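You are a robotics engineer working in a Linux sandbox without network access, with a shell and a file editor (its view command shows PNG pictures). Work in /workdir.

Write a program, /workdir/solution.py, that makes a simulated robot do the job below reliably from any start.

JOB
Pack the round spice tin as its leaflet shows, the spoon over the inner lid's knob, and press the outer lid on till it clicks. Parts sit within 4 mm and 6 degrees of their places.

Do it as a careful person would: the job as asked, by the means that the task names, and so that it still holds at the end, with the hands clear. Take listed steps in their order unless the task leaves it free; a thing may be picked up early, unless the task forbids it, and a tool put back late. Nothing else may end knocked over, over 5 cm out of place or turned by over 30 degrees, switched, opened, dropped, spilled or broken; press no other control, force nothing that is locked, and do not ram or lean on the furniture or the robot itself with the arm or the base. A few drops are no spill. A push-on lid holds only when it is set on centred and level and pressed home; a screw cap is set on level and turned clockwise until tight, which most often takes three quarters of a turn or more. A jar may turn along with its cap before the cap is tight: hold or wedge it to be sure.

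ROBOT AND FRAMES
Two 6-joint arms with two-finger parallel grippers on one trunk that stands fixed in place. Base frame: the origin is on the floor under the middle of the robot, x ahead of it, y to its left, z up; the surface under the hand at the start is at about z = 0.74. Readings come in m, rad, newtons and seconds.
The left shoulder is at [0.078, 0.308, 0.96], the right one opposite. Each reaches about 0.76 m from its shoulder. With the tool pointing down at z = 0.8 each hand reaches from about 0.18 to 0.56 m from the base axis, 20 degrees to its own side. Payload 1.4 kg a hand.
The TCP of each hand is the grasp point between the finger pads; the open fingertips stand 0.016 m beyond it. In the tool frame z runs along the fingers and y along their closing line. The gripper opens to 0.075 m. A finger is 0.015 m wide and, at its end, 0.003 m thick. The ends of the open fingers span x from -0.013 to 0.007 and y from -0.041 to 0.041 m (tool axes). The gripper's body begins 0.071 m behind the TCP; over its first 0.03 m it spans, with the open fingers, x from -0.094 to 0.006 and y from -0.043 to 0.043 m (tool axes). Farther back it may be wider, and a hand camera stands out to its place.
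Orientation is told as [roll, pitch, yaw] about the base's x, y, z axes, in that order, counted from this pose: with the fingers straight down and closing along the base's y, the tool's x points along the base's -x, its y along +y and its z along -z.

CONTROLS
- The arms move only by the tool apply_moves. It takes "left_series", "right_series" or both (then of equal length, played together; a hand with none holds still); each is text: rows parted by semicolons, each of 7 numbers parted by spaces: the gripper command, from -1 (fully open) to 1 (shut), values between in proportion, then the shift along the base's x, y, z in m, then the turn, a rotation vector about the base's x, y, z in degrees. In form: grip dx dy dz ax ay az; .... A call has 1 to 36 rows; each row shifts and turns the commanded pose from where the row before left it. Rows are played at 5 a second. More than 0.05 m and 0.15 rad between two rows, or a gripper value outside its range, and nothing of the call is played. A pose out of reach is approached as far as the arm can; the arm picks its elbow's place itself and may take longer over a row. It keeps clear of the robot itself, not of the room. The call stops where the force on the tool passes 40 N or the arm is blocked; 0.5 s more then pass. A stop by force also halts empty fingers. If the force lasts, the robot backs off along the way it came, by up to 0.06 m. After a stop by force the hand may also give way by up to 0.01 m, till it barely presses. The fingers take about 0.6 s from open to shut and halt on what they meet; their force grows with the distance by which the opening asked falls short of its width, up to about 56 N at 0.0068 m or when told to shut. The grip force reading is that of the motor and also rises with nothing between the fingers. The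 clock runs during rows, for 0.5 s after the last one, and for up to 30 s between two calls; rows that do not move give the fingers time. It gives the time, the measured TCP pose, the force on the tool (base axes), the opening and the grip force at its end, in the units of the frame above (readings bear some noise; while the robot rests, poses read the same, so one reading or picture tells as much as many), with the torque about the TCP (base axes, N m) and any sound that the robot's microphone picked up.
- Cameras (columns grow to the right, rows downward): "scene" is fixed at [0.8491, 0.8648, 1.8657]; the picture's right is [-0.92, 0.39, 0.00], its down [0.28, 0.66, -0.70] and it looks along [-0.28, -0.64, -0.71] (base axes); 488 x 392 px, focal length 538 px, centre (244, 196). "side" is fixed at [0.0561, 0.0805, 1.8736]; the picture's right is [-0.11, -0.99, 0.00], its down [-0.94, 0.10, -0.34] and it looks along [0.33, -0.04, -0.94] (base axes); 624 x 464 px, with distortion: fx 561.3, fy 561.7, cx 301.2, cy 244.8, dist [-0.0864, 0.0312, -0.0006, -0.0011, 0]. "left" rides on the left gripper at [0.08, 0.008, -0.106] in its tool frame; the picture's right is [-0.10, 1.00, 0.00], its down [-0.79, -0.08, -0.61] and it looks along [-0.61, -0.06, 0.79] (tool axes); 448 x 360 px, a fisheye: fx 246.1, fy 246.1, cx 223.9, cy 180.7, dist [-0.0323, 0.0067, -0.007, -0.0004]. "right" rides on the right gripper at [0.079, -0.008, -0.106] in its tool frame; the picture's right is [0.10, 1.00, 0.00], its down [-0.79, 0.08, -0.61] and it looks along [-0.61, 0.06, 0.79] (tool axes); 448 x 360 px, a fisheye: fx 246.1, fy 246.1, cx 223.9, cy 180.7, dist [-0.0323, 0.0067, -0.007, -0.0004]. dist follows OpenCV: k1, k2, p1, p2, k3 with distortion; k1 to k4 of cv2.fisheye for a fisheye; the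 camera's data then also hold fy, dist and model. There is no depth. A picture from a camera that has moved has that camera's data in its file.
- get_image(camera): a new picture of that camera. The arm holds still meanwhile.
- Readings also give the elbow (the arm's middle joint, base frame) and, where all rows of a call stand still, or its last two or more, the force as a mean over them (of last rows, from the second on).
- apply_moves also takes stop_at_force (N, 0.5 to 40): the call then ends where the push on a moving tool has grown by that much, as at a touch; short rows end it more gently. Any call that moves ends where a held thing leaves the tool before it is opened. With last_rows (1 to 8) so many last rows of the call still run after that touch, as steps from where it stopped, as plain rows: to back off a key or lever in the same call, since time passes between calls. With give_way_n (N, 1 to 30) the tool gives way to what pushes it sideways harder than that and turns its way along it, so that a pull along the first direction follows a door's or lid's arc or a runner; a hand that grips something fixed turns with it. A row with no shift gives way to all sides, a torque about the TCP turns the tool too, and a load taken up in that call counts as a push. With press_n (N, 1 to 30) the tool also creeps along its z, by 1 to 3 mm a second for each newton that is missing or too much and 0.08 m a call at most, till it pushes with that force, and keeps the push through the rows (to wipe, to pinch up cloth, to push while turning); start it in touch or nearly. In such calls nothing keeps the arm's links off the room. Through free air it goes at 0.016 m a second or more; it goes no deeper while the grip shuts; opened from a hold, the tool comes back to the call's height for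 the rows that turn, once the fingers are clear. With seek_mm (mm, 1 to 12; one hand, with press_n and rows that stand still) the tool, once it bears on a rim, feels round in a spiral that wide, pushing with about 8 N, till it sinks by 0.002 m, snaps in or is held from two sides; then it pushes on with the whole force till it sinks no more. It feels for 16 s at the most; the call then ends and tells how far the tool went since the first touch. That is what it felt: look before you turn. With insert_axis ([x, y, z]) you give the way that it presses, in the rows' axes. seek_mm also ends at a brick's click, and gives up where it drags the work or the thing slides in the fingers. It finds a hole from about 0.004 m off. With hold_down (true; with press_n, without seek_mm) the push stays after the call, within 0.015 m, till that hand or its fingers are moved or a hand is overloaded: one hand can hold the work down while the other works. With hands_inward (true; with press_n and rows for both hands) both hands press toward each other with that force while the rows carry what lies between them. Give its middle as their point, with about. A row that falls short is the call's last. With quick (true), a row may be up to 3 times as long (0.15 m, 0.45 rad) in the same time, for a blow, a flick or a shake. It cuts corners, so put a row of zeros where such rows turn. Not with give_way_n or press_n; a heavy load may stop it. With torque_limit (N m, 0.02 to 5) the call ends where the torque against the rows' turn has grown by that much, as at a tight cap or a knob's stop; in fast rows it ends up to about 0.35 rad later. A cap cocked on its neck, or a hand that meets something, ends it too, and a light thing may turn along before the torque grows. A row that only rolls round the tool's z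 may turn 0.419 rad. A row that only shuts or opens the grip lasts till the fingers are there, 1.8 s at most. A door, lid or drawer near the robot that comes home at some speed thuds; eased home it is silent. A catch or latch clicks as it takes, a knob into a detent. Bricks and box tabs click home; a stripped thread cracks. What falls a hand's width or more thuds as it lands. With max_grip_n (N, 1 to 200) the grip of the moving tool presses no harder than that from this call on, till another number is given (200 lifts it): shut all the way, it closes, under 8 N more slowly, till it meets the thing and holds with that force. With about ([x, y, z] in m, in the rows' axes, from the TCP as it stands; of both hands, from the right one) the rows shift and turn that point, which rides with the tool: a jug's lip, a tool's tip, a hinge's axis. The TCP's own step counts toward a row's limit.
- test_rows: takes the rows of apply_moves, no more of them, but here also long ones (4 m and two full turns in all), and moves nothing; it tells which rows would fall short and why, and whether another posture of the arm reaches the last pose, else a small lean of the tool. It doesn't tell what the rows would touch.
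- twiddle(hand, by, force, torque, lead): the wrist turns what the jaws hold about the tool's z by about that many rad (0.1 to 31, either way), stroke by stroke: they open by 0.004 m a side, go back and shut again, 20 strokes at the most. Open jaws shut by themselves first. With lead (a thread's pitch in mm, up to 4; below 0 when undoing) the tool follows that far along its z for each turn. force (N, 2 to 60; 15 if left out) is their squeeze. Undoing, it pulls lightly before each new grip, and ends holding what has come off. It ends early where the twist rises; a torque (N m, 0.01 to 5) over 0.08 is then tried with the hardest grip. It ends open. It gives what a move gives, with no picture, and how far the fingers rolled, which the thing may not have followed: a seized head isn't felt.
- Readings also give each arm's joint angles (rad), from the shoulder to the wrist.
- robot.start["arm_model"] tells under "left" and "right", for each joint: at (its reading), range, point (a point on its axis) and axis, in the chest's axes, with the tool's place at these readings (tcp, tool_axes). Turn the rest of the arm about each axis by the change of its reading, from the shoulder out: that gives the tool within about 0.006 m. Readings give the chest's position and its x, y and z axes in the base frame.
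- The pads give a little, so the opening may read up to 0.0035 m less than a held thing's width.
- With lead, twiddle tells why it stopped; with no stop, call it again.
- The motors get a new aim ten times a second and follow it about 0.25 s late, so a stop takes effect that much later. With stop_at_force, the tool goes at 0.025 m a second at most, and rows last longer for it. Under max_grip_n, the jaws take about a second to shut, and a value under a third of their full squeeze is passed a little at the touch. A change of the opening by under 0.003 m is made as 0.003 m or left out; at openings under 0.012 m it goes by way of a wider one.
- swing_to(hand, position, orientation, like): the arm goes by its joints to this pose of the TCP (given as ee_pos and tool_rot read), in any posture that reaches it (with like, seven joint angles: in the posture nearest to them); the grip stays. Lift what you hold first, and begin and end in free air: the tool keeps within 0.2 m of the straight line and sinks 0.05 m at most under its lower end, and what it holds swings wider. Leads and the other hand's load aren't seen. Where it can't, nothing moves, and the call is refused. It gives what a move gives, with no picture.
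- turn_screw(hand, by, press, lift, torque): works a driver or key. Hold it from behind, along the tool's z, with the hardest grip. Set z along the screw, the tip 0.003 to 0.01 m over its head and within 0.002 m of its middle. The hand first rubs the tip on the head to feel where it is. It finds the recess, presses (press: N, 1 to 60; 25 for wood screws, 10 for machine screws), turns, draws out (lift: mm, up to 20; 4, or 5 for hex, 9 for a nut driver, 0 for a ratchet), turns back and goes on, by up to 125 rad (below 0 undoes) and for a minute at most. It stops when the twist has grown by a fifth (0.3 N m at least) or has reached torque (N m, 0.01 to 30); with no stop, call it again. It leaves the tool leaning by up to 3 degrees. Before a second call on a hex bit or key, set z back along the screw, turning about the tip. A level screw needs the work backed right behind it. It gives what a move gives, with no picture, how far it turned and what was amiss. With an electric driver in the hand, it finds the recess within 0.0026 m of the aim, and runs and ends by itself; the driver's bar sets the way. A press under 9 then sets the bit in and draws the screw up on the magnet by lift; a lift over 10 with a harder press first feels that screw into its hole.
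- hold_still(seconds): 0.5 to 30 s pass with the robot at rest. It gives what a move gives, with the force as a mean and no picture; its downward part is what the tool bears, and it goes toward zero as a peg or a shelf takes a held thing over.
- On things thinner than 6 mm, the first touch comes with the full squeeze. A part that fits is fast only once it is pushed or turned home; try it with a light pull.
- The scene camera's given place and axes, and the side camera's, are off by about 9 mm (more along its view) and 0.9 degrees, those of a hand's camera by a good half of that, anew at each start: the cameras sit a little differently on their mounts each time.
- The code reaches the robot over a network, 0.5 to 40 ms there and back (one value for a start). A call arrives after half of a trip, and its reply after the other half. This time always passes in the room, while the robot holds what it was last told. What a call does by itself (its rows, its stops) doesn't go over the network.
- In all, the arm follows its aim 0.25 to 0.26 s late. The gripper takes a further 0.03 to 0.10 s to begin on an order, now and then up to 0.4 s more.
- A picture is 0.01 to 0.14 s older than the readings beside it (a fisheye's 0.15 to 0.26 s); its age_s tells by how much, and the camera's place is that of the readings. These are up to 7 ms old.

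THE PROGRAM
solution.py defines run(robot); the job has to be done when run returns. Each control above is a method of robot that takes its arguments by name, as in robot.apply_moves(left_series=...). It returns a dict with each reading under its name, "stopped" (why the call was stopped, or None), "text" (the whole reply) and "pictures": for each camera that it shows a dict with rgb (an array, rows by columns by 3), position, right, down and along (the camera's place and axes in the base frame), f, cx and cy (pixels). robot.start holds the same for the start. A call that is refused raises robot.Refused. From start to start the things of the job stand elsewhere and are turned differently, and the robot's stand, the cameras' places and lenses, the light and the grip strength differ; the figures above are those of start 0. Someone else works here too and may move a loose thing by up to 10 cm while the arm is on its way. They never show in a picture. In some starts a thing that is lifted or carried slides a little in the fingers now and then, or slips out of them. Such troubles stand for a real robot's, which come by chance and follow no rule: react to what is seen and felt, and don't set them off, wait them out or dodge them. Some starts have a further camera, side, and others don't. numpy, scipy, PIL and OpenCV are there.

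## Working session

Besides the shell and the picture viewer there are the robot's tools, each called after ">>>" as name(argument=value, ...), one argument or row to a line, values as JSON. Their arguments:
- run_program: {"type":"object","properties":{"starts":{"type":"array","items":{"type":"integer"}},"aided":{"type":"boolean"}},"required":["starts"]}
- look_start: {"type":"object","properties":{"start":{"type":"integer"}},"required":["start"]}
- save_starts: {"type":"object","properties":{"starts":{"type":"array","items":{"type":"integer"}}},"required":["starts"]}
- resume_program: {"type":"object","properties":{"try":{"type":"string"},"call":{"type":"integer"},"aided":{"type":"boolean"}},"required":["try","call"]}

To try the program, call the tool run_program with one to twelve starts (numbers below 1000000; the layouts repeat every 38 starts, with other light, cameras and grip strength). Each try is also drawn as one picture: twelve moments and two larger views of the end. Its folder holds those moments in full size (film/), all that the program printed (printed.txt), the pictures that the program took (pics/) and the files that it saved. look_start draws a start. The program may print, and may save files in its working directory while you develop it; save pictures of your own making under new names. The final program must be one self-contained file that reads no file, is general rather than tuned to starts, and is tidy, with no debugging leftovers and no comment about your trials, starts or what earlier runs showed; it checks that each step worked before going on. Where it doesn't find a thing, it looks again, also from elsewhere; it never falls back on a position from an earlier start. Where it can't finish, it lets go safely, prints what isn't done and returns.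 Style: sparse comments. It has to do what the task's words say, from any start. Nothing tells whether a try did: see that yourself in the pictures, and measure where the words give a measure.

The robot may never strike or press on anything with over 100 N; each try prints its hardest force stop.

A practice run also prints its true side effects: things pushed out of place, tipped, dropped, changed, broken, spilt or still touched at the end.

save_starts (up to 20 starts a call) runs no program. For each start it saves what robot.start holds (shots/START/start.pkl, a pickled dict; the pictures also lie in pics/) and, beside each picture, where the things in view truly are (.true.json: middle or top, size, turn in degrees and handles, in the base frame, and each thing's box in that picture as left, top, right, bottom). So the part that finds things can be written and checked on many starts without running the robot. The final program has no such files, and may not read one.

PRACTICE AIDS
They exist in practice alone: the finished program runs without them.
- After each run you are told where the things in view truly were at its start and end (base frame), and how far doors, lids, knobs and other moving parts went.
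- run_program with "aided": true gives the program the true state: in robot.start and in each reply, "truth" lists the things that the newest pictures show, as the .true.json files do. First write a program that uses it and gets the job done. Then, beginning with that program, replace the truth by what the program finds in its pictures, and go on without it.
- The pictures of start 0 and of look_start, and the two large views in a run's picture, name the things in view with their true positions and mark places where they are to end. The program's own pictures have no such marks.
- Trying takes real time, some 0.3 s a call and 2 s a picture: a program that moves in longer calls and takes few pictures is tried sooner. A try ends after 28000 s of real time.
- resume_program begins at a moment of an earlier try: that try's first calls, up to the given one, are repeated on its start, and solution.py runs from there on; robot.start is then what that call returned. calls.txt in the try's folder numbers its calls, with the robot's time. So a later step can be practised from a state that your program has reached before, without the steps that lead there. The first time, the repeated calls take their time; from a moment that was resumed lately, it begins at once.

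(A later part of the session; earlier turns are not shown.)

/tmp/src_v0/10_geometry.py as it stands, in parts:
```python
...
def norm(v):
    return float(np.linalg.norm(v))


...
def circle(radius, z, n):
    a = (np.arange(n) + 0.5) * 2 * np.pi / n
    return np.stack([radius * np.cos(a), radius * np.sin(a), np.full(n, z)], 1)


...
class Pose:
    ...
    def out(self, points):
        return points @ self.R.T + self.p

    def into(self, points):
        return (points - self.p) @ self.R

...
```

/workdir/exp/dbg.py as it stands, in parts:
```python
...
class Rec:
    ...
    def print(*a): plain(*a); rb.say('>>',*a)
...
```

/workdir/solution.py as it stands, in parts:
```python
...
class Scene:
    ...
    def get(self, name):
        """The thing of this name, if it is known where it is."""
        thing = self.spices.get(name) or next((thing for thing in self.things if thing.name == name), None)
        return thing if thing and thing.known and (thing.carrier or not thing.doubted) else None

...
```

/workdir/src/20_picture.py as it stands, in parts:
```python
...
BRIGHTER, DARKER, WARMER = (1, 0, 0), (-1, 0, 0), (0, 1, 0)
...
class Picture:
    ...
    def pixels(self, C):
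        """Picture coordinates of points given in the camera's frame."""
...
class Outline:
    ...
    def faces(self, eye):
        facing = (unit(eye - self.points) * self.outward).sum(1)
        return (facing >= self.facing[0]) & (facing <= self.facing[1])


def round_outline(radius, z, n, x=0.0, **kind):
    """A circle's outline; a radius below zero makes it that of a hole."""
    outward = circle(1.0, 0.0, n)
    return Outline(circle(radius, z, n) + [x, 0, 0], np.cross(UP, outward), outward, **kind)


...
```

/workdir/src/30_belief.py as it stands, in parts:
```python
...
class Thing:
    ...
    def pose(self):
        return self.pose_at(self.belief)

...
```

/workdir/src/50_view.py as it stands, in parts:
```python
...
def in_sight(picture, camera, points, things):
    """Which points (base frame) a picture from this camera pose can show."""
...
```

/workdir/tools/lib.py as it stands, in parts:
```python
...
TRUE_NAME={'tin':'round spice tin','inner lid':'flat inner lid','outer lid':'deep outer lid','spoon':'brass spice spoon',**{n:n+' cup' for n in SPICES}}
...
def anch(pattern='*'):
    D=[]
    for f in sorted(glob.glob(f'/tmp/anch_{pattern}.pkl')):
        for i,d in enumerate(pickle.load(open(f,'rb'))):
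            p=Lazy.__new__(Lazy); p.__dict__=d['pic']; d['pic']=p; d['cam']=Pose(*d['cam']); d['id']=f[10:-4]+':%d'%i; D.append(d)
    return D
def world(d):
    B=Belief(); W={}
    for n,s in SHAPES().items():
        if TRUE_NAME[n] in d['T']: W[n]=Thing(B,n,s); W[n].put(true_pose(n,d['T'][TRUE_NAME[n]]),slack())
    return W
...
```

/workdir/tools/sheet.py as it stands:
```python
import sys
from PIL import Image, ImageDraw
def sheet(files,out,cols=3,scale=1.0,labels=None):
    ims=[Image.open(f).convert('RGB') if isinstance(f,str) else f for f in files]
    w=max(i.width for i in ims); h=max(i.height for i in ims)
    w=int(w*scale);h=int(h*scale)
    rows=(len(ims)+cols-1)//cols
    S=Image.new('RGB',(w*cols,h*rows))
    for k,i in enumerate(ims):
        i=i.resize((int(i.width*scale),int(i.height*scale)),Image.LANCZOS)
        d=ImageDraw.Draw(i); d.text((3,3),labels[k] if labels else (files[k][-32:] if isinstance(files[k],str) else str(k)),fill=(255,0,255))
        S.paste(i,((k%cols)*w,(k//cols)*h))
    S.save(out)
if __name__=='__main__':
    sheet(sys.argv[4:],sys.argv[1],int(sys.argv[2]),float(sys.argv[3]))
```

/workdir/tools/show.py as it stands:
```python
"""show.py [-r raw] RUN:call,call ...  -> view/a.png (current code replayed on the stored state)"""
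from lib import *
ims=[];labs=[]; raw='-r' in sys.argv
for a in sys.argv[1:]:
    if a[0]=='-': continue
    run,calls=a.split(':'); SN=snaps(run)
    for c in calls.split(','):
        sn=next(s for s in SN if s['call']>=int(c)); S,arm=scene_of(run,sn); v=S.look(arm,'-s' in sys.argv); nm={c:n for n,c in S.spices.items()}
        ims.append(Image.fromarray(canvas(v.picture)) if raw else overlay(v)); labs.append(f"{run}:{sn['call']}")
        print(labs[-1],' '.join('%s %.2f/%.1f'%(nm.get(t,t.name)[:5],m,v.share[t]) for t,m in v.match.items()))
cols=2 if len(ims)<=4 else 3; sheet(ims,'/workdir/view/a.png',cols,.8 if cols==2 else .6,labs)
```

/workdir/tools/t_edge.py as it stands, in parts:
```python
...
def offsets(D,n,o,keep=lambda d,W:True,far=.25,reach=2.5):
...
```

```bash
cd /workdir && export OMP_NUM_THREADS=1 OPENBLAS_NUM_THREADS=1; python3 tools/show.py 011_start5:291,297,344,356,386,399; grep -E "^(28[5-9]|29|3[0-9][0-9]|4)" runs/011_start5/trace.txt | awk '$1>=285' | cut -c1-150
```

```text
011_start5:291 tin 0.64/0.5 inner 0.98/0.8 fenug 1.00/0.8 coria 0.75/0.5 salt 0.88/0.5 chill 1.00/0.4 cumin 1.00/1.0
011_start5:297 tin 0.97/0.3 inner 0.89/0.8 outer 0.95/0.4
011_start5:344 tin 0.77/0.7 inner 0.81/0.6 outer 1.00/0.2 spoon 0.89/0.6
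011_start5:356 tin 0.80/0.7 inner 0.87/0.7 outer 1.00/0.1 spoon 0.85/0.5
011_start5:388 outer 0.53/0.8
011_start5:400 outer 0.66/0.8
285 r take<fetch             inner est[-91.8 -220.3   0.9] m1.00/0.69 err[ -0.8  -1.3   0.9] t0 F[  0.2  -0.7   0.4] w42.8 0.2s 
287 r take<fetch             inner est[-91.8 -220.3   0.9] m1.00/0.53 err[ -0.8  -1.3   0.9] t0 F[  0.1  -0.3   0.3] w42.8 0.2s 
291 r take<fetch             inner est[-98.2 -218.9  59.6] m0.98/0.66 tilt1.4 err[ -1.2  -0.9   3.6] t1 F[  0.8   0.7  -1.9] w14.8 0.2s 
293 r insert                 inner est[ -1.8   0.4  69.4] m0.90/0.97 tilt0.3 err[ -1.8  -0.6   2.4] t0 F[ -1.9   0.2  -0.2] w14.8 0.1s 
295 r align<insert           inner est[ -0.1   0.7  70.4] m0.87/0.97 tilt0.3 err[ -1.1  -0.3   2.4] t0 F[ -1.4   0.3  -0.9] w14.8 0.1s 
297 r align<insert           inner est[ -0.1   0.7  64.4] m0.89/0.97 tilt0.1 err[ -1.1  -0.3   2.4] t0 F[ -0.5   0.6  -0.1] w14.8 0.1s 
299 r insert                 inner est[  1.5   0.8  55.2] m0.88/0.74 tilt0.4 err[ -1.5  -0.2   4.2] t1 F[ -0.2   1.4   1.3] w14.8 0.1s 
305 r release                inner est[ -0.0  -0.1  47.0] m0.69/0.92 err[ -2.0  -1.1   1.0] t0 F[  0.3   0.7  -0.1] w32.8 0.1s 
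305 PLAN spoon right cost 12.0 pitch 0 turned 50 yaw 1 x 0.000 spot [0.33250369 0.00954924 0.74      ]
308 r take<fetch             spoon est[-158.3 -26.3   1.4] m0.91/0.89 err[ -0.6  -0.2   1.4] t0 yaw-0.5 F[  0.1   0.3   0.7] w46.4 0.2s 
310 r take<fetch             spoon est[-158.3 -26.4   1.4] m0.91/0.91 err[ -0.6  -0.2   1.4] t0 yaw-0.5 F[ -0.3   0.2   0.6] w46.4 0.1s 
314 r take<fetch             spoon est[-163.1 -31.4  66.4] m0.73/0.96 tilt1.3 err[ -1.2  -0.2   2.4] t1 yaw-15.5 F[ -0.5  -0.3  -1.4] w23.0 0.4s 
316 r set_down<fetch         spoon est[-108.0 209.8  61.1] m0.76/0.96 tilt0.4 err[ -2.4  -0.8   3.1] t0 yaw-14.9 F[ -0.3  -1.3   0.4] w23.0 0.1s 
324 r release<set_down<fetch spoon est[-109.5 211.1   0.7] m0.86/1.00 err[ -2.3   0.5   0.7] t0 yaw-16.1 F[  0.3   0.2  -1.9] w41.0 0.1s 
324 PLAN spoon right cost 4.9 pitch 0 turned 0 yaw 32 x 0.026 spot None
327 r take<fetch             spoon est[-109.2 211.2   0.7] m0.77/0.88 err[ -1.9   0.5   0.7] t0 yaw-16.1 F[  0.2   0.4   0.4] w30.2 0.1s 
329 r take<fetch             spoon est[-109.1 211.1   0.7] m0.78/0.73 err[ -1.9   0.4   0.7] t0 yaw-16.1 F[  0.4   0.4  -0.1] w30.2 0.1s 
337 r take<fetch             spoon est[-114.1 205.1  41.1] m0.97/0.76 tilt2.1 err[ -2.6  -0.4   4.1] t2 yaw-0.3 F[ -1.3  -0.2  -0.6] w9.0 0.2s 
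339 r insert                 spoon est[  5.8  -1.0  83.4] m0.90/0.80 tilt0.9 err[ -1.0  -0.9   2.4] t1 yaw-0.5 F[ -1.8  -0.5   0.3] w9.0 0.2s 
344 r align<insert           spoon est[ -2.4  -1.0  81.2] m0.89/0.77 tilt0.7 err[ -1.5  -1.5   2.2] t1 yaw-1.0 F[ -1.9  -1.4  -1.0] w9.0 0.1s 
348 r align<insert           spoon est[ -0.5   1.2  81.1] m0.90/0.85 tilt0.5 err[ -1.6  -1.3   2.1] t0 yaw-0.9 F[ -2.4   0.0  -0.8] w9.0 0.1s 
354 r align<insert           spoon est[ -0.4   0.3  65.8] m0.79/0.86 tilt0.6 err[ -0.5  -1.2   1.8] t1 yaw-0.9 F[  1.7   0.4  -0.5] w9.0 0.1s 
356 r insert                 spoon est[ -0.9  -0.2  59.3] m0.85/0.80 tilt0.4 err[ -0.0  -1.7   1.3] t0 yaw-0.9 F[  1.8   0.7  -0.3] w9.0 0.1s 
364 r insert                 spoon est[ -1.1  -1.0  77.8] m0.87/0.80 tilt0.5 err[ -0.2  -0.5   0.8] t0 yaw-1.0 F[  2.1   0.8  -0.7] w9.0 0.1s 
367 r align<insert           spoon est[  0.4  -0.5  78.6] m0.87/0.83 tilt0.5 err[ -0.7  -1.0   0.6] t0 yaw-1.0 F[ -0.7  -0.6  -0.9] w9.0 0.1s 
370 r align<insert           spoon est[ -0.0  -0.4  71.5] m0.84/0.78 tilt0.3 err[ -0.1  -0.9   0.5] t0 yaw-1.1 F[  0.0  -0.4  -0.1] w9.0 0.1s 
372 r insert                 spoon est[  1.7   0.2  63.3] m0.81/0.81 tilt0.6 err[ -0.4  -0.3   0.3] t1 yaw-1.0 F[  0.0  -0.5  -0.2] w9.0 0.1s 
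377 r release                spoon est[ -0.0   0.8  49.6] m0.99/0.83 err[ -0.8  -1.1   0.6] t0 yaw-0.0 F[  0.0  -0.2  -1.3] w20.9 0.1s 
377 PLAN outer lid right cost 2.2 pitch 25 turned -18 yaw 15 x 0.000 spot None
380 r take<fetch             outer est[139.9 -271.8   0.3] m0.68/-1.00 err[ -1.1  -1.8   0.3] t0 F[ -1.4  -0.5   1.0] w58.0 0.1s 
382 r take<fetch             outer est[139.9 -271.8   0.3] m0.52/-1.00 err[ -1.1  -1.8   0.3] t0 F[ -0.8   0.3   0.8] w58.0 0.1s 
388 r take<fetch             outer est[127.8 -269.7  40.0] m0.53/-1.00 tilt1.9 err[ -1.2  -0.7   4.0] t2 F[  0.4   0.0  -2.3] w31.0 0.1s 
390 r close                  outer est[ -4.8  -0.6  69.7] m0.64/-1.00 tilt1.8 err[ -2.8   2.4   4.7] t2 F[  1.3   0.1  -1.1] w31.0 0.1s 
395 r align<close            outer est[ -0.8  -0.4  78.7] m0.66/-1.00 tilt0.1 err[ -1.8   2.6   2.7] t1 F[  0.6   0.2  -2.0] w31.0 0.1s 
400 r align<close            outer est[  0.2   0.1  63.9] m0.66/-1.00 tilt0.7 err[ -1.8   3.1   1.9] t0 F[  1.8   0.8  -0.8] w31.0 0.1s 
402 r close                  outer est[  1.0   0.5  56.2] m0.62/-1.00 tilt0.9 err[ -2.0   3.5   2.2] t1 F[ -0.4   0.5   3.1] w31.0 0.1s 
408 r close                  outer est[  0.6   1.7  50.5] m0.68/-1.00 tilt1.2 err[ -1.4   2.7   7.5] t3 F[ -4.6  -0.3  13.1] w31.0 0.1s 
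411 r release<close          outer est[  0.8   2.8  45.9] m0.65/0.00 err[ -0.2   2.8  -0.1] t0 F[  1.0   0.3  -0.4] w50.8 0.1s 
412 >> ERR inn 2.0 out 1.0 spo 2.1 sal 1.0 fen 1.3 chi 2.8 tur 0.5 pep 2.4 cor 2.2 cum 1.8 spoonyaw 0.2 z 46 49 46
412 >> calls 413 pics 123 t 552 cpu 46
```

View /workdir/view/a.png

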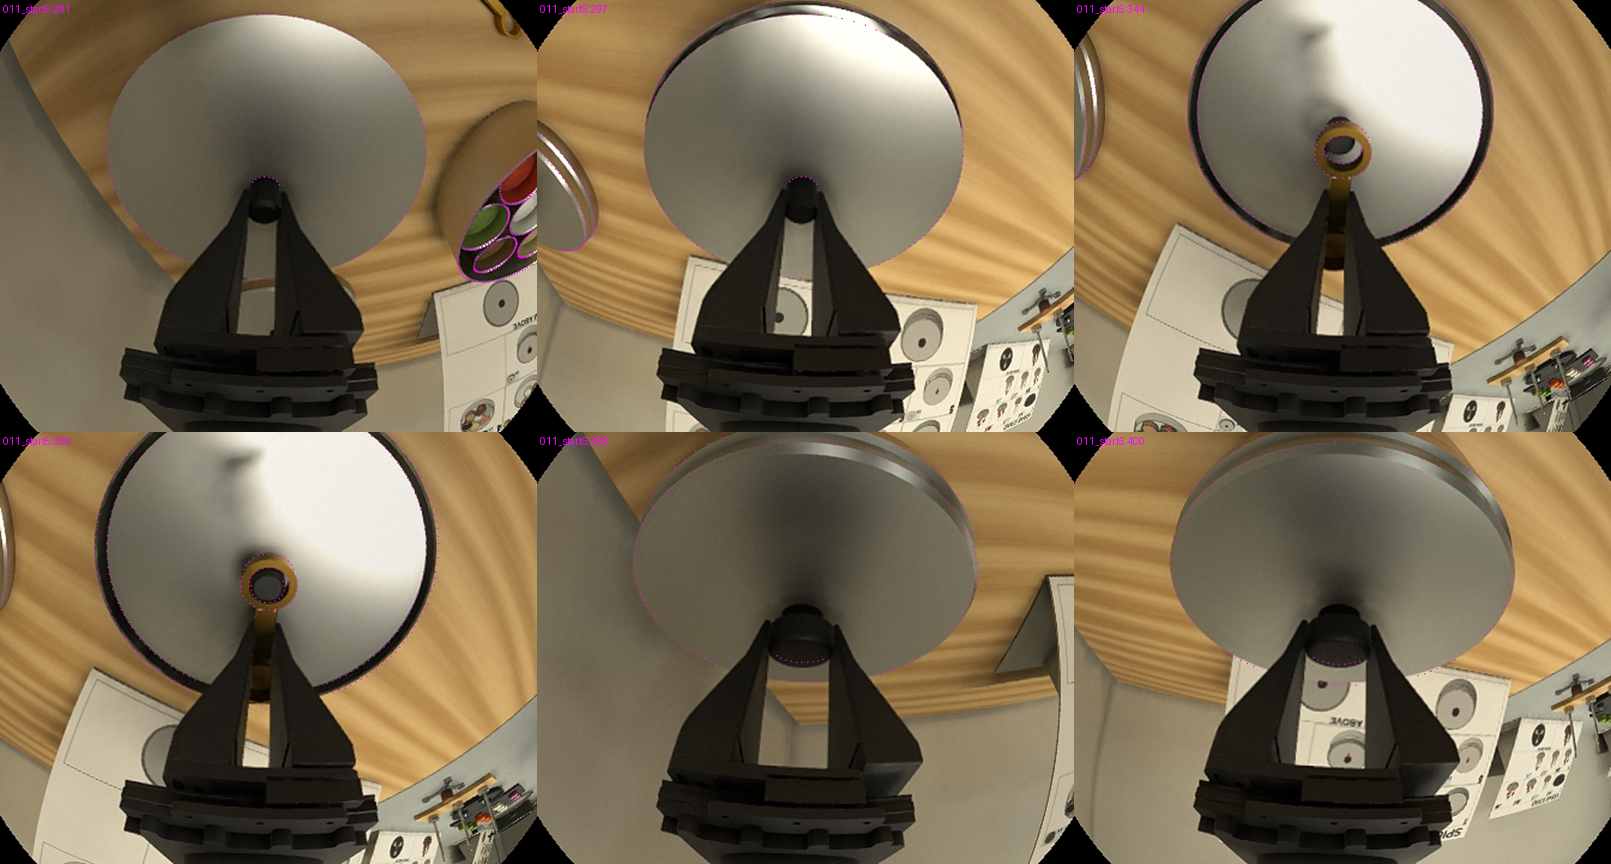

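```bash
cd /workdir && export OMP_NUM_THREADS=1 OPENBLAS_NUM_THREADS=1; cat > tools/t_lid.py <<'E'
from lib import *
D=anch('011*'); ims=[];labs=[]; n='outer lid'
C=[]
for d in D:
    if TRUE_NAME[n] not in d['T'] or d['T'][TRUE_NAME[n]]['tilt']>0: continue
    W=world(d); t=W[n]; eye=t.pose.into(d['cam'].p); sh=in_sight(d['pic'],d['cam'],t.pose.out(circle(.09,.03,30)),[]).mean()
    if sh>.7 and n in d['ok']: C.append((norm(eye),d))
C.sort(key=lambda c:c[0]); print([(d['id'],'%.2f'%e) for e,d in C[:14]])
for e,d in [C[i] for i in (0,2,4,7)]:
    t=world(d)[n]; cam=d['cam']; uv=d['pic'].pixels(cam.into(t.pose.out(np.vstack([circle(.094,z,40) for z in (0,.03)])))); lo,hi=uv.min(0),uv.max(0); c0=(lo+hi)/2; h=(hi-lo).max()/2*1.05; N=760; k=N/(2*h)
    M=np.array([[1/k,0,c0[0]-h],[0,1/k,c0[1]-h]]); im=cv2.warpAffine(d['pic'].rgb,M,(N,N),flags=cv2.INTER_CUBIC|cv2.WARP_INVERSE_MAP); im=(255*(im.clip(0,255)/255)**.7).astype(np.uint8)
    for i,o in enumerate(t.outlines):
        for u,w in (d['pic'].pixels(cam.into(t.pose.out(o.points[o.faces(t.pose.into(cam.p))])))-c0+h)*k:
            if 0<=u<N-2 and 0<=w<N-2: im[int(w):int(w)+2,int(u):int(u)+2]=[(255,0,255),(0,255,255),(0,255,0),(255,0,0),(0,0,255),(255,255,0)][i%6]
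    ims.append(Image.fromarray(im[60:-60])); labs.append(d['id'])
sheet(ims,'/workdir/view/a.png',2,1,labs)
E
python3 tools/t_lid.py
```

```text
[('011_start0:192', '0.18'), ('011_start5:114', '0.19'), ('011_start0:193', '0.19'), ('011_start5:116', '0.20'), ('011_start0:191', '0.21'), ('011_start5:113', '0.21'), ('011_start0:2', '0.33'), ('011_start5:2', '0.35'), ('011_start0:77', '0.35'), ('011_start9:25', '0.35'), ('011_start0:161', '0.37'), ('011_start0:163', '0.38'), ('011_start0:160', '0.38'), ('011_start0:159', '0.38')]
```

View /workdir/view/a.png

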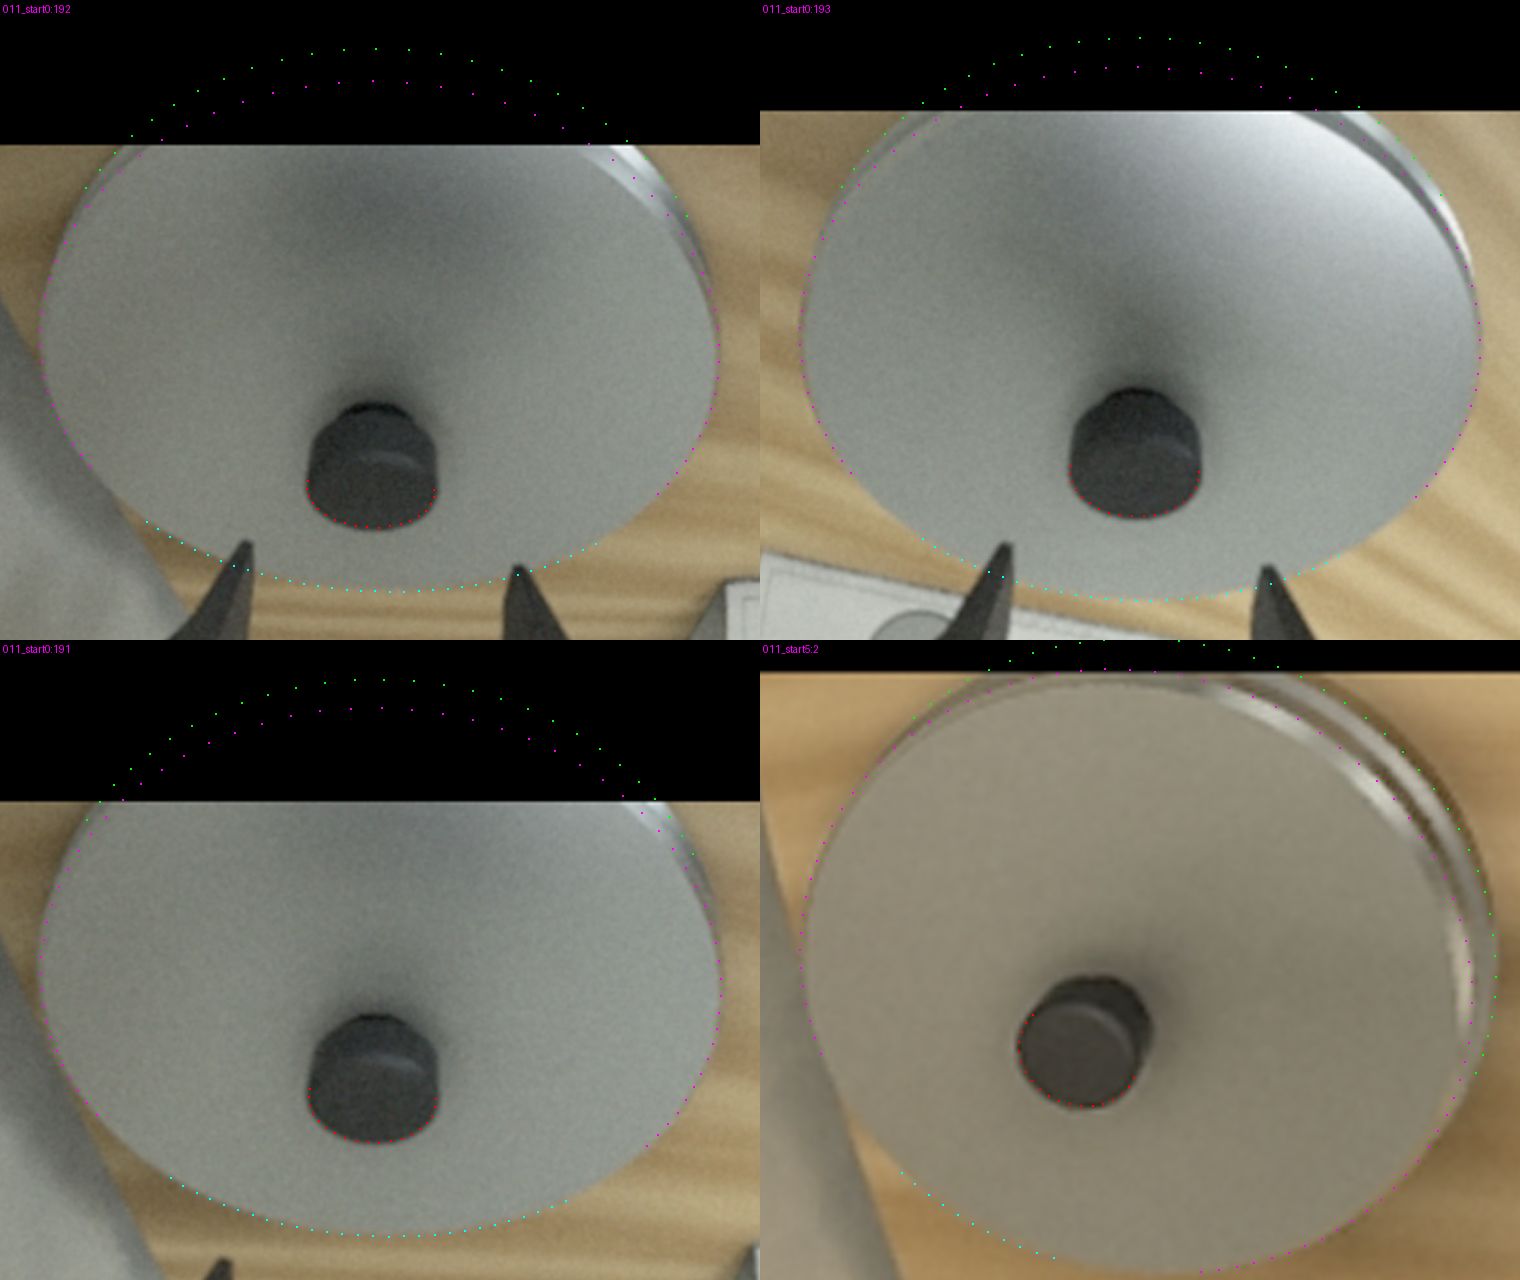

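```bash
cd /workdir && export OMP_NUM_THREADS=1 OPENBLAS_NUM_THREADS=1; cat exp/e3.py | sed -n 1,60p | cut -c1-260; tail -42 runs/009_start0/printed.txt | cut -c1-200; tail -22 runs/008_start2/printed.txt | cut -c1-200
```

```text
def run(robot):
    lab=Lab(robot); R=lab.A['right']; T=lab.T; tin=T['tin']; rb=lab.rb
    def tp(t): return lab.true(t)[0]
    def lower(t,hd,zs,off=np.zeros(2),aided=True):
        for z in zs:
            for it in range(2):
                if aided:
                    rb.get_image(camera='scene'); 
                    e=(tp(t)-tp(tin)-(t.pose.p-tin.pose.p)); p=t.pose; t.put(Pose(p.p+e,p.R),slack(.0005,.0005,.01),R)
                g=lab.holding(R,at(tin.xy+off,TABLE+z),hd); R.move(g,step=.008); R.settle(g,.0008,.003,3)
                if z<zs[0]: break
            v=lab.look(R,'%s %g'%(t.name,z)); lab.report('z=%g'%z,t,v)
    def let_go(t,z,extra=.02):
        t,p=lab.release(R,tin,extra); t.put(Pose(at(p,TABLE+z)),slack(.002,.001,.002),tin)
        R.move(Pose(at(R.target.p,.87),R.target.R),step=.01); v=lab.look(R,'placed'); lab.report('placed',t,v)
    try:
        lab.survey(); out=bearing(tin.pose.p-shoulder('right'))
        c=min([T[n] for n in SPICES if T[n].known and T[n].xy[0]>.25],key=lambda t:norm(t.xy-shoulder('right')[:2]))
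        lab.pick(R,c,bearing(c.pose.p-shoulder('right')),np.radians(20),.036)
        R.travel(lab.holding(R,at(tin.xy,.82),out)); lower(c,out,(.03,.012),aided=False); let_go(c,.004)
        t=T['inner lid']; lab.pick(R,t,0.,np.radians(10),.008,width=.04)
        R.travel(lab.holding(R,at(tin.xy,.83),out)); lower(t,out,(.075,.062,.052,.046)); let_go(t,.046)
        t=T['spoon']; tr=rb.truth['brass spice spoon']; yaw=np.radians(tr['yaw']); t.put(Pose(at(np.array(tr['centre'][:2])-.0285*along(yaw),TABLE),rz(yaw)),slack(.001,.0002,.001,.01))
        for pt,dh in ((0,1.5),(25,.8)):
            R.travel(Pose(at(R.target.p,.88),R.target.R),Pose(t.pose.out(np.array([.027,0,.13])),tool_axes(dh,np.radians(pt))),Pose(t.pose.out(np.array([.027,0,.085])),tool_axes(dh,np.radians(pt)))); lab.look(R,'spoon')
        lab.pick(R,t,yaw,np.radians(10),.006,width=.03,x=.026); print(rb.truth['brass spice spoon'])
        R.travel(lab.holding(R,at(tin.xy,.83),out))
        for z in (.075,.066,.055,.049):
            for it in range(2):
                rb.get_image(camera='scene'); tr=rb.truth['brass spice spoon']; ring=np.array(tr['centre'])-at(.0285*along(np.radians(tr['yaw'])),.007)
                want=at(tp(T['inner lid']),TABLE+z); g=R.pose.moved(want-ring); g=Pose(g.p,R.target.R); R.move(g,step=.008); R.settle(g,.0008,.003,3)
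                if z<.06: break
            lab.look(R,'spoon %g'%z); tr=rb.truth['brass spice spoon']; print(z,tr['centre'],tr['yaw'],tr['tilt'],tr['foot_top_z'],R.force)
        let_go(t,.049,.01); print(rb.truth['brass spice spoon'],rb.truth['flat inner lid'])
        t=T['outer lid']; p=np.radians(25); lab.pick(R,t,bearing(t.pose.p-shoulder('right')),p,.037,force=56,width=.055)
        R.travel(lab.holding(R,at(tin.xy,.83),out)); lower(t,out,(.075,.064,.05,.04))
        for k in range(10):
            r=R.move(R.target.moved(-.008*UP),step=.008); rb.get_image(camera='scene'); lab.report('press',t); print([l for l in r['text'].split('\n') if not l.startswith(('left','right','chest','time'))])
            if 'click' in r['text'] or R.force[2]>35: break
        let_go(t,.03); print(rb.truth['deep outer lid'],rb.truth['round spice tin'])
    finally: lab.save()
z=0.075      inner lid true-tin [-1.  0. 74.] tilt 1 est err [1.1 0.5 1.3] est tilt 0.3 m 0.33 0.50 [-2.4 -1.2 -0.3] w14.8 #60
z=0.062      inner lid true-tin [ 0.  1. 65.] tilt 1 est err [-0.1 -0.5 -1.5] est tilt 0.2 m 0.27 0.56 [1.1 1.2 0.2] w14.8 #64
z=0.052      inner lid true-tin [ 1. -1. 54.] tilt 0 est err [-0.7  0.7 -1.1] est tilt 0.4 m 0.06 0.84 [ 0.3  0.3 -0.7] w14.8 #67
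z=0.046      inner lid true-tin [ 0. -2. 45.] tilt 0 est err [0.4 0.5 0.2] est tilt 0.3 m 0.00 0.91 [-1.9 -1.4  0.1] w14.8 #73
placed       inner lid true-tin [ 0. -2. 46.] tilt 0 est err [0.4 0.5 0.1] est tilt 0.0 m 0.12 0.92 [ 0.1  0.2 -0.3] w35.0 #76
 miss [0.7 1.4 1. ] width 0.0087 31.7 None
lifted       spoon     true-tin [-155.  -36.  104.] tilt 2 est err [-15.7 -24.2   1.9] est tilt 1.6 m -1.00 1.00 [-1.   0.1 -0.8] w8.7 #90
{'name': 'brass spice spoon', 'centre': [0.332, -0.133, 0.852], 'size': [0.083, 0.03, 0.014], 'yaw': 56.0, 'tilt': 2, 'foot_top_z': [0.844, 0.86]}
0.075 [0.518, -0.085, 0.829] 25.0 1 [0.822, 0.837] [-2.5 -1.5 -1. ]
0.066 [0.514, -0.087, 0.814] 25.0 1 [0.807, 0.822] [-2.7 -0.9  0.5]
0.055 [0.513, -0.088, 0.799] 25.0 1 [0.791, 0.806] [-1.1  0.6 -0.9]
0.049 [0.513, -0.088, 0.798] 25.0 1 [0.791, 0.806] [-1.8 -0.3  0.6]
placed       spoon     true-tin [26. 10. 49.] tilt 0 est err [-26.1 -12.7   0.1] est tilt 0.0 m -1.00 0.88 [-1.  -0.1  0.3] w19.0 #123
{'name': 'brass spice spoon', 'centre': [0.513, -0.087, 0.796], 'size': [0.083, 0.03, 0.014], 'yaw': 25.0, 'tilt': 0, 'foot_top_z': [0.789, 0.803]} {'name': 'flat inner lid', 'centre': [0.487, -0.099,
 miss [-0.3 -1.  -0.1] width 0.0296 56.5 None
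lifted       outer lid true-tin [ 122. -269.   54.] tilt 3 est err [-9.7  1.5  7.7] est tilt 3.0 m 0.20 -1.00 [-0.6  0.1 -2.1] w29.6 #139
z=0.075      outer lid true-tin [-2.  0. 75.] tilt 2 est err [-1.7 -0.7 -1. ] est tilt 1.5 m 0.46 -1.00 [-0.5 -0.1 -2.2] w29.6 #147
z=0.064      outer lid true-tin [-3.  0. 64.] tilt 2 est err [-0.7  0.  -2.2] est tilt 0.3 m 0.53 -1.00 [-0.2 -0.6 -0.6] w29.6 #153
z=0.05       outer lid true-tin [ 0.  0. 47.] tilt 1 est err [-0.3 -0.1 -1.1] est tilt 0.2 m 0.37 -1.00 [-0.1  0.3 -1.2] w29.6 #159
z=0.04       outer lid true-tin [ 0.  0. 46.] tilt 0 est err [ 0.7 -0.6 -4.2] est tilt 1.6 m 0.46 -1.00 [-1.2 -0.3  3.3] w29.6 #164
press        outer lid true-tin [ 0.  0. 46.] tilt 0 est err [ 0.9 -0.6 -5.3] est tilt 1.8  [-1.6 -1.4  8.3] w29.6 #166
[]
press        outer lid true-tin [ 1.  0. 46.] tilt 0 est err [ 0.2 -0.4 -5.7] est tilt 1.9  [-3.1 -0.9 12.6] w29.6 #168
[]
press        outer lid true-tin [ 1.  0. 46.] tilt 0 est err [ 0.2 -0.4 -6.3] est tilt 2.2  [-5.5 -2.5 14.6] w29.6 #170
[]
press        outer lid true-tin [ 1.  0. 46.] tilt 0 est err [ 0.5 -0.1 -6.7] est tilt 2.3  [-5.5 -2.3 16.8] w29.6 #172
[]
press        outer lid true-tin [ 1.  0. 45.] tilt 0 est err [ 1.2  0.2 -6.4] est tilt 2.4  [-7.8 -3.2 19.4] w29.6 #174
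[]
press        outer lid true-tin [ 0.  0. 45.] tilt 0 est err [24.  10.9 -6.8] est tilt 6.9  [-5.7 -2.  16. ] w29.6 #176
['heard: snap']
press        outer lid true-tin [ 0.  0. 45.] tilt 0 est err [24.2 11.1 -7.3] est tilt 7.0  [-7.5 -3.5 22.4] w29.6 #178
[]
press        outer lid true-tin [ 1.  0. 45.] tilt 0 est err [42.5 20.4 -6.9] est tilt 11.0  [-7.5 -2.9 18.8] w29.6 #180
[]
press        outer lid true-tin [ 0.  0. 45.] tilt 0 est err [43.5 20.7 -7.5] est tilt 11.0  [-8.4 -3.9 22.9] w29.6 #182
[]
press        outer lid true-tin [ 0.  1. 45.] tilt 0 est err [62.9 29.3 -7.1] est tilt 15.1  [-7.  -3.3 21.5] w29.6 #184
[]
placed       outer lid true-tin [ 0.  0. 45.] tilt 0 est err [ 62.9  30.3 -14.9] est tilt 0.0 m 0.10 0.00 [-0.9 -0.2 -0.2] w49.8 #187
{'name': 'deep outer lid', 'centre': [0.542, -0.072, 0.81], 'size': [0.188, 0.188, 0.05], 'yaw': 75.0, 'tilt': 0, 'foot_top_z': [0.785, 0.835]} {'name': 'round spice tin', 'centre': [0.542, -0.072, 0.
 miss [-0.7 -0.3  0.6] width 0.0552 16.1 None
lifted       turmeric  true-tin [-197.  118.   79.] tilt 2 est err [-3.  -3.4  2.7] est tilt 1.9 m 0.71 0.70 [-0.1  0.6 -1.2] w55.2 #58
z=0.064      turmeric  true-tin [ 0. 55. 61.] tilt 2 est err [ 1.2 -1.1  2.1] est tilt 2.2 m 0.89 0.80 [0.4 0.2 0.1] w55.2 #63
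z=0.064      turmeric  true-tin [ 0. 58. 62.] tilt 1 est err [ 0.7 -0.5  0.9] est tilt 1.5 m 0.80 0.80 [-1.3 -1.1 -0.8] w55.2 #67
z=0.048      turmeric  true-tin [ 0. 59. 47.] tilt 1 est err [ 0.2 -0.2  0.5] est tilt 1.3 m 0.89 0.86 [ 0.1 -0.7 -0.6] w55.2 #73
z=0.048      turmeric  true-tin [-4. 56. 43.] tilt 1 est err [ 0.3 -0.3  1. ] est tilt 1.8 m 0.89 0.91 [-2.8 -2.3 -1.7] w55.2 #79
z=0.03       turmeric  true-tin [-1. 59. 31.] tilt 1 est err [ 0.7 -0.5  0.4] est tilt 0.9 m 0.80 0.87 [ 0.9 -0.6  0.3] w55.2 #82
z=0.015      turmeric  true-tin [-2. 58. 16.] tilt 1 est err [ 0.8 -0.2  0.1] est tilt 0.9 m 0.94 0.55 [-1.7 -0.1 -0.5] w55.2 #84
z=0.004      turmeric  true-tin [-1. 57.  4.] tilt 1 est err [ 0.3  0.6 -0.2] est tilt 0.9 m 0.94 0.41 [-2.5 -0.4  1.3] w55.2 #89
placed       turmeric  true-tin [-4. 57.  4.] tilt 0 est err [-0.3  1.5 -1.7] est tilt 0.0 m 0.98 0.54 [-0.3 -0.2 -0.9] w60.0 #92
  wanted [-0.1 58. ]
 miss [-0.9 -2.6 -3.1] width 0.0544 16.2 None
lifted       pepper    true-tin [-188.  218.   70.] tilt 1 est err [-3.7 -1.7  3.1] est tilt 0.3 m 0.77 -1.00 [ 0.7  1.8 -0.3] w54.4 #108
z=0.064      pepper    true-tin [49. 25. 62.] tilt 2 est err [2.8 1.4 1.7] est tilt 1.0 m 0.77 0.61 [-2.9 -0.7 -1.4] w54.4 #113
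z=0.064      pepper    true-tin [47. 29. 61.] tilt 2 est err [1.3 1.1 1.8] est tilt 1.1 m 0.79 0.59 [ 1.  -0.2 -0.4] w54.4 #117
z=0.048      pepper    true-tin [47. 30. 44.] tilt 2 est err [1.8 0.2 1.6] est tilt 1.3 m 0.85 0.50 [ 0.1  0.5 -0.5] w54.4 #123
z=0.048      pepper    true-tin [48. 28. 46.] tilt 3 est err [1.6 0.2 2.8] est tilt 1.5 m 0.88 0.55 [ 2.3  1.1 -0.9] w54.4 #127
z=0.03       pepper    true-tin [49. 28. 29.] tilt 2 est err [1.3 0.4 1.7] est tilt 0.7 m 0.85 0.31 [-2.1 -1.2 -0.2] w54.4 #130
z=0.015      pepper    true-tin [49. 27. 12.] tilt 2 est err [0.8 1.1 1.2] est tilt 1.0 m 0.41 0.32 [ 0.1  0.1 -0.6] w54.4 #134
z=0.004      pepper    true-tin [50. 28.  4.] tilt 0 est err [1.2 1.  0.1] est tilt 0.5 m 0.97 0.29 [0.2 0.5 1.8] w54.4 #138
placed       pepper    true-tin [50. 28.  4.] tilt 0 est err [ 2.3  1.8 -1.4] est tilt 0.0 m 1.00 0.31 [ 1.2  0.8 -1. ] w59.2 #141
  wanted [50.2 29.1]
```

```bash
cd /workdir && export OMP_NUM_THREADS=1 OPENBLAS_NUM_THREADS=1; cat > tools/t_e3.py <<'E'
from t_edge import *
D=anch('*'); n='outer lid'
keep=lambda d,W:d.get('held')!=n and d['T'][TRUE_NAME[n]]['tilt']<1
fb=(-1,-.75,-.6,-.45,-.3,-.15,0,.15,.3,.5,1)
def tab(R,label):
    s='%-16s'%label
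    for a,b in zip(fb,fb[1:]):
        r=R[(R[:,5]>=a)&(R[:,5]<b)]; g=r[r[:,1]>.25]
        if len(g)>15: m=np.median(g[:,0]); s+='|%5.1f %.1f %.2f'%(m,1.48*np.median(abs(g[:,0]-m)),((abs(g[:,0]-m)<.9).sum()/len(r)))
        else: s+='|%14s'%''
    print(s)
print(fb)
for far in (.25,.42):
  for lab,o in (('89.5/25.5 W',round_outline(.0895,.0255,100,contrast=WARMER)),('85.5/30 W',round_outline(.0855,.03,100,contrast=WARMER)),('85.5/30 any',round_outline(.0855,.03,100)),('87/30 any',round_outline(.087,.03,100)),('93.5/11.5 W',round_outline(.0935,.0115,100,contrast=WARMER)),('knob 15/48',round_outline(.015,.048,32,contrast=BRIGHTER)),('knob 15/37',round_outline(.015,.037,32,contrast=BRIGHTER)),('neck 11/30',round_outline(.011,.030,32,contrast=BRIGHTER))):
    tab(offsets(D,n,o,keep,far,3),lab)
E
python3 tools/t_e3.py
```

```text
(-1, -0.75, -0.6, -0.45, -0.3, -0.15, 0, 0.15, 0.3, 0.5, 1)
89.5/25.5 W     |  1.0 0.5 0.78|  0.6 0.4 0.79|  0.1 0.6 0.67| -0.2 0.5 0.80|  0.2 0.8 0.66|  1.0 2.3 0.20|              |              |              |              
85.5/30 W       | -0.7 0.4 0.79| -0.4 0.5 0.77|  0.3 0.4 0.64|  1.3 0.7 0.62|  2.6 0.7 0.60|              |              |              |              |              
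85.5/30 any     | -0.7 0.4 0.81| -0.3 0.4 0.87|  0.3 0.4 0.85|  1.2 0.8 0.71|  2.5 0.8 0.60|  2.8 0.5 0.31|              |              |              |              
87/30 any       | -1.4 0.4 0.78| -1.4 0.4 0.86| -1.1 0.4 0.86| -0.3 0.6 0.74|  1.0 1.1 0.56|  0.9 1.2 0.40|  1.3 0.6 0.45|              |              |              
93.5/11.5 W     |              |              |              |  2.5 1.2 0.38|  0.4 0.8 0.80|  0.2 0.8 0.68|  0.4 0.8 0.62|              |              |              
knob 15/48      |  0.6 0.7 1.00|  0.5 0.7 1.00|  0.4 0.5 1.00|              |              |              |              |              |              | -2.5 0.7 0.39
knob 15/37      |              |              |              |              |              |              |              |              |  1.5 0.8 0.83|  2.7 0.8 0.39
neck 11/30      |              |              |              |              |              |              |              |              |  1.7 0.8 0.79|  1.9 0.8 0.71
89.5/25.5 W     |  0.8 0.4 0.62|  0.3 0.4 0.80| -0.0 0.4 0.77| -0.3 0.5 0.84| -0.5 0.7 0.82|  0.2 1.2 0.55|  0.6 1.2 0.42| -0.1 0.3 0.77|  0.2 0.3 0.96|  0.4 0.3 0.98
85.5/30 W       | -0.4 0.4 0.61| -0.1 0.3 0.82|  0.1 0.4 0.76|  0.3 0.7 0.72|  0.8 0.8 0.63|  1.6 1.0 0.54|  2.6 1.1 0.30|  3.5 0.3 0.23|  3.6 0.2 0.03|              
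85.5/30 any     | -0.4 0.4 0.75| -0.1 0.3 0.87|  0.1 0.4 0.83|  0.4 0.5 0.80|  0.8 0.7 0.69|  1.6 1.0 0.60|  1.9 1.3 0.37|  1.4 0.5 0.49|  1.3 0.4 0.65|  1.4 0.3 0.81
87/30 any       | -0.9 0.4 0.73| -0.8 0.3 0.85| -0.7 0.3 0.83| -0.5 0.4 0.85| -0.1 0.6 0.75|  0.6 1.0 0.61|  1.2 1.6 0.33|  0.6 0.9 0.47|  0.4 0.4 0.64|  0.7 0.3 0.82
93.5/11.5 W     |  0.4 1.5 0.01|  3.6 0.1 0.04|  3.1 0.6 0.38|  1.6 1.1 0.52| -0.2 0.8 0.75| -0.0 0.6 0.80| -0.1 0.4 0.95| -0.3 0.3 0.96| -0.4 0.3 0.97| -0.5 0.3 0.97
knob 15/48      |  0.9 0.2 0.97|  0.6 0.3 0.97|  0.4 0.3 0.96|  0.3 0.3 0.96|  0.3 0.3 0.98|  0.3 0.3 0.93|  0.5 0.3 0.91|  1.0 0.5 0.81|  1.7 1.6 0.36| -2.5 0.4 0.43
knob 15/37      | -0.2 1.0 0.41|  1.2 1.7 0.10|  2.1 1.4 0.14|  2.0 1.2 0.40|  1.1 1.0 0.65|  0.4 0.5 0.84|  0.1 0.4 0.88|  0.1 0.5 0.88|  0.3 0.4 0.84|  1.5 1.8 0.30
neck 11/30      | -1.5 1.5 0.42| -1.3 1.3 0.32| -0.8 1.0 0.22| -0.7 0.9 0.23| -0.3 1.4 0.27|  2.0 2.3 0.27|  1.3 2.0 0.27|  0.7 1.3 0.49|  0.5 0.6 0.74|  0.5 0.3 0.92
```

```bash
cd /workdir && grep -E "release|>>|PLAN" runs/011_start0/trace.txt | cut -c1-130 | sed -n 2,24p; awk '$1>=205 && $1<=290' runs/011_start0/trace.txt | sed 's/  */ /g' | cut -c1-150 | head -40
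```

```text
 51 r release                salt  est[  0.7  -0.5   4.5] m0.62/0.98 err[ -0.3   0.5   0.5] t0 F[ -0.2   0.5  -0.9] w60.0 0.1s 
 51 PLAN fenugreek left cost 6.4 pitch 25 turned -24 yaw -60 x 0.000 spot [ 0.33 -0.02  0.74]
 72 l release<set_down<fetch fenug est[-155.9  74.4   0.3] m1.00/0.95 err[  0.1   0.4   0.3] t0 F[  0.8  -0.1  -1.2] w73.0 0.2s 
 72 PLAN fenugreek right cost 2.4 pitch 8 turned 56 yaw 99 x 0.000 spot None
130 r release                fenug est[ 13.3 -57.8   4.3] m0.62/0.80 err[  1.3  -0.8   0.3] t0 F[ -0.4   1.0  -0.6] w60.8 0.1s 
130 PLAN chilli left cost 5.4 pitch 15 turned 10 yaw -60 x 0.000 spot [ 0.33 -0.02  0.74]
153 l release<set_down<fetch chill est[-156.0  76.7   0.3] m1.00/0.97 err[ -0.0  -1.3   0.3] t0 F[ -0.2   0.5  -1.0] w72.6 0.2s 
153 PLAN chilli right cost 2.0 pitch 8 turned 56 yaw 23 x 0.000 spot None
206 r release                chill est[-41.7 -40.1   4.1] m0.79/0.98 err[ -0.7  -1.1   0.1] t0 F[  0.5   0.4  -1.4] w59.7 0.4s 
206 PLAN turmeric right cost 3.0 pitch 8 turned 44 yaw -39 x 0.000 spot None
249 r release                turme est[-57.3  15.2   4.2] m0.83/0.98 err[ -0.3   0.2   0.2] t0 F[  0.3  -0.7  -1.4] w60.0 0.3s 
249 PLAN pepper left cost 7.1 pitch 0 turned -4 yaw -54 x 0.000 spot [0.33 0.04 0.74]
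255 >> pepper: it is no longer where it was
269 PLAN pepper right cost 5.8 pitch 25 turned 65 yaw 92 x 0.000 spot None
327 >> pepper: it does not go in
334 r release<set_down<recov peppe est[-186.6  92.2   0.2] m0.98/1.00 err[ -0.6  -0.8   0.2] t0 F[  0.8  -0.6  -1.3] w71.4 0.1s 
334 PLAN pepper right cost 3.6 pitch 15 turned 61 yaw 92 x 0.000 spot None
365 r release                peppe est[-17.0  53.1   4.0] m0.94/0.91 err[  0.0   0.1   0.0] t0 F[  0.4   0.3  -0.6] w59.7 0.3s 
365 PLAN coriander left cost 6.0 pitch 8 turned -3 yaw -44 x 0.000 spot [0.33 0.04 0.74]
388 l release<set_down<fetch coria est[-156.5 137.3   0.3] m1.00/0.55 err[ -0.5  -0.7   0.3] t0 F[  0.1   0.0  -1.2] w72.6 0.2s 
388 PLAN coriander right cost 2.8 pitch 20 turned 52 yaw 38 x 0.000 spot None
451 >> coriander: it does not go in
458 r release<set_down<recov coria est[-185.6  93.1   0.4] m0.94/0.57 err[ -0.6  -0.9   0.4] t0 F[  0.6   0.0  -1.7] w73.0 0.3s 
206 r release chill est[-41.7 -40.1 4.1] m0.79/0.98 err[ -0.7 -1.1 0.1] t0 F[ 0.5 0.4 -1.4] w59.7 0.4s 
206 PLAN turmeric right cost 3.0 pitch 8 turned 44 yaw -39 x 0.000 spot None
209 r take<fetch turme est[-153.5 171.0 0.3] m0.73/0.91 err[ -2.5 -1.0 0.3] t0 F[ -1.2 -2.2 -1.0] w74.9 0.1s 
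211 r take<fetch turme est[-153.5 171.0 0.3] m0.88/0.93 err[ -2.5 -1.0 0.3] t0 F[ 0.3 0.6 0.1] w74.9 0.1s 
217 r take<fetch turme est[-155.5 164.8 53.9] m0.79/1.00 tilt0.9 err[ -1.5 -1.2 2.9] t2 F[ -1.2 -1.0 -1.1] w54.0 0.2s 
219 r insert turme est[-59.2 19.9 61.9] m0.61/0.84 tilt1.0 err[ -1.2 -0.1 2.9] t2 F[ 1.3 1.2 0.1] w54.0 0.3s 
223 r align<insert turme est[-55.1 17.1 61.1] m0.72/0.83 tilt0.1 err[ -1.1 0.1 3.1] t1 F[ 0.2 1.1 -1.7] w54.0 0.3s 
227 r insert turme est[-51.0 19.2 62.3] m0.72/0.93 tilt0.9 err[ 0.0 0.2 3.3] t1 F[ 1.6 1.2 -0.3] w54.0 0.3s 
232 r align<insert turme est[-55.7 16.6 60.1] m0.69/0.93 tilt0.1 err[ -0.7 -0.4 3.1] t1 F[ 0.5 -0.3 -1.3] w54.0 0.3s 
236 r insert turme est[-56.0 16.4 60.9] m0.66/0.95 tilt0.1 err[ -1.0 0.4 2.9] t1 F[ 0.9 1.6 0.4] w54.0 0.3s 
237 r align<insert turme est[-56.0 16.5 60.9] m0.66/0.94 tilt0.1 err[ -1.0 0.5 2.9] t1 F[ 0.9 1.6 0.4] w54.0 0.3s 
240 r align<insert turme est[-54.6 17.2 53.9] m0.69/0.97 tilt0.9 err[ -0.6 0.2 2.9] t1 F[ -0.4 0.3 -0.3] w54.0 0.3s 
242 r insert turme est[-53.3 17.9 33.6] m0.72/0.86 tilt0.5 err[ -0.3 -0.1 2.6] t1 F[ -0.5 0.0 0.0] w54.0 0.3s 
244 r insert turme est[-54.6 17.3 12.3] m0.62/0.84 tilt0.1 err[ -0.6 0.3 2.3] t1 F[ -0.4 0.5 0.1] w54.0 0.3s 
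249 r release turme est[-57.3 15.2 4.2] m0.83/0.98 err[ -0.3 0.2 0.2] t0 F[ 0.3 -0.7 -1.4] w60.0 0.3s 
249 PLAN pepper left cost 7.1 pitch 0 turned -4 yaw -54 x 0.000 spot [0.33 0.04 0.74]
253 l take<fetch peppe est[-200.4 381.9 0.3] m1.00/0.84 err[ -1.4 -1.1 0.3] t0 F[ 0.3 0.7 0.5] w72.6 0.3s 
255 l take<fetch peppe est[-200.4 381.9 0.3] m0.04/0.88 err[-19.4 71.9 0.3] t0 F[ 0.9 -0.3 -0.4] w72.6 0.8s ?peppe:0.04
255 >> pepper: it is no longer where it was
258 r survey<locate<fetch peppe est[-200.4 381.9 0.3] m-1.00/0.81 err[-19.4 71.9 0.3] t0 F[ -0.6 -0.1 -0.7] w60.0 0.5s 
260 r survey<locate<fetch peppe est[-200.3 381.9 0.3] m-1.00/0.77 err[-19.3 71.9 0.3] t0 F[ 0.8 0.7 0.9] w60.0 0.4s 
262 r survey<locate<fetch peppe est[-200.3 381.9 0.3] m-1.00/0.97 err[-19.3 71.9 0.3] t0 F[ -3.2 0.1 -2.1] w60.0 0.4s 
264 r survey<locate<fetch peppe est[-200.3 382.0 0.3] m0.24/0.96 err[-19.3 72.0 0.3] t0 F[ -2.1 0.1 -0.6] w60.0 0.6s 
266 r survey<locate<fetch peppe est[-182.0 309.7 0.4] m0.94/0.83 err[ -1.0 -0.3 0.4] t0 F[ 1.8 1.0 -0.1] w60.0 0.5s 
269 l survey<locate<fetch peppe est[-182.3 309.0 0.5] m0.98/0.22 err[ -1.3 -1.0 0.5] t0 F[ -1.3 0.9 -0.3] w72.6 0.5s 
269 PLAN pepper right cost 5.8 pitch 25 turned 65 yaw 92 x 0.000 spot None
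273 r take<fetch peppe est[-182.3 309.0 0.4] m0.98/-1.00 err[ -1.3 -1.0 0.4] t0 F[ -2.7 -2.8 -0.9] w74.9 0.1s 
275 r take<fetch peppe est[-182.2 309.0 0.4] m0.94/-1.00 err[ -1.2 -1.0 0.4] t0 F[ 0.9 -0.6 -0.2] w74.9 0.1s 
280 r take<fetch peppe est[-187.6 298.7 44.0] m0.75/-1.00 tilt2.3 err[ -1.6 -1.3 3.0] t3 F[ 0.1 0.4 -1.6] w53.6 0.1s 
282 r insert peppe est[-12.9 58.7 73.7] m0.75/0.91 tilt0.9 err[ 0.1 -0.3 1.7] t1 F[ -0.6 -0.2 0.2] w53.6 0.4s ?salt:0.37
287 r align<insert peppe est[-12.6 58.5 60.4] m0.69/0.76 tilt0.3 err[ -0.6 -0.5 2.4] t1 F[ 0.3 0.2 -0.8] w53.6 0.2s 
```

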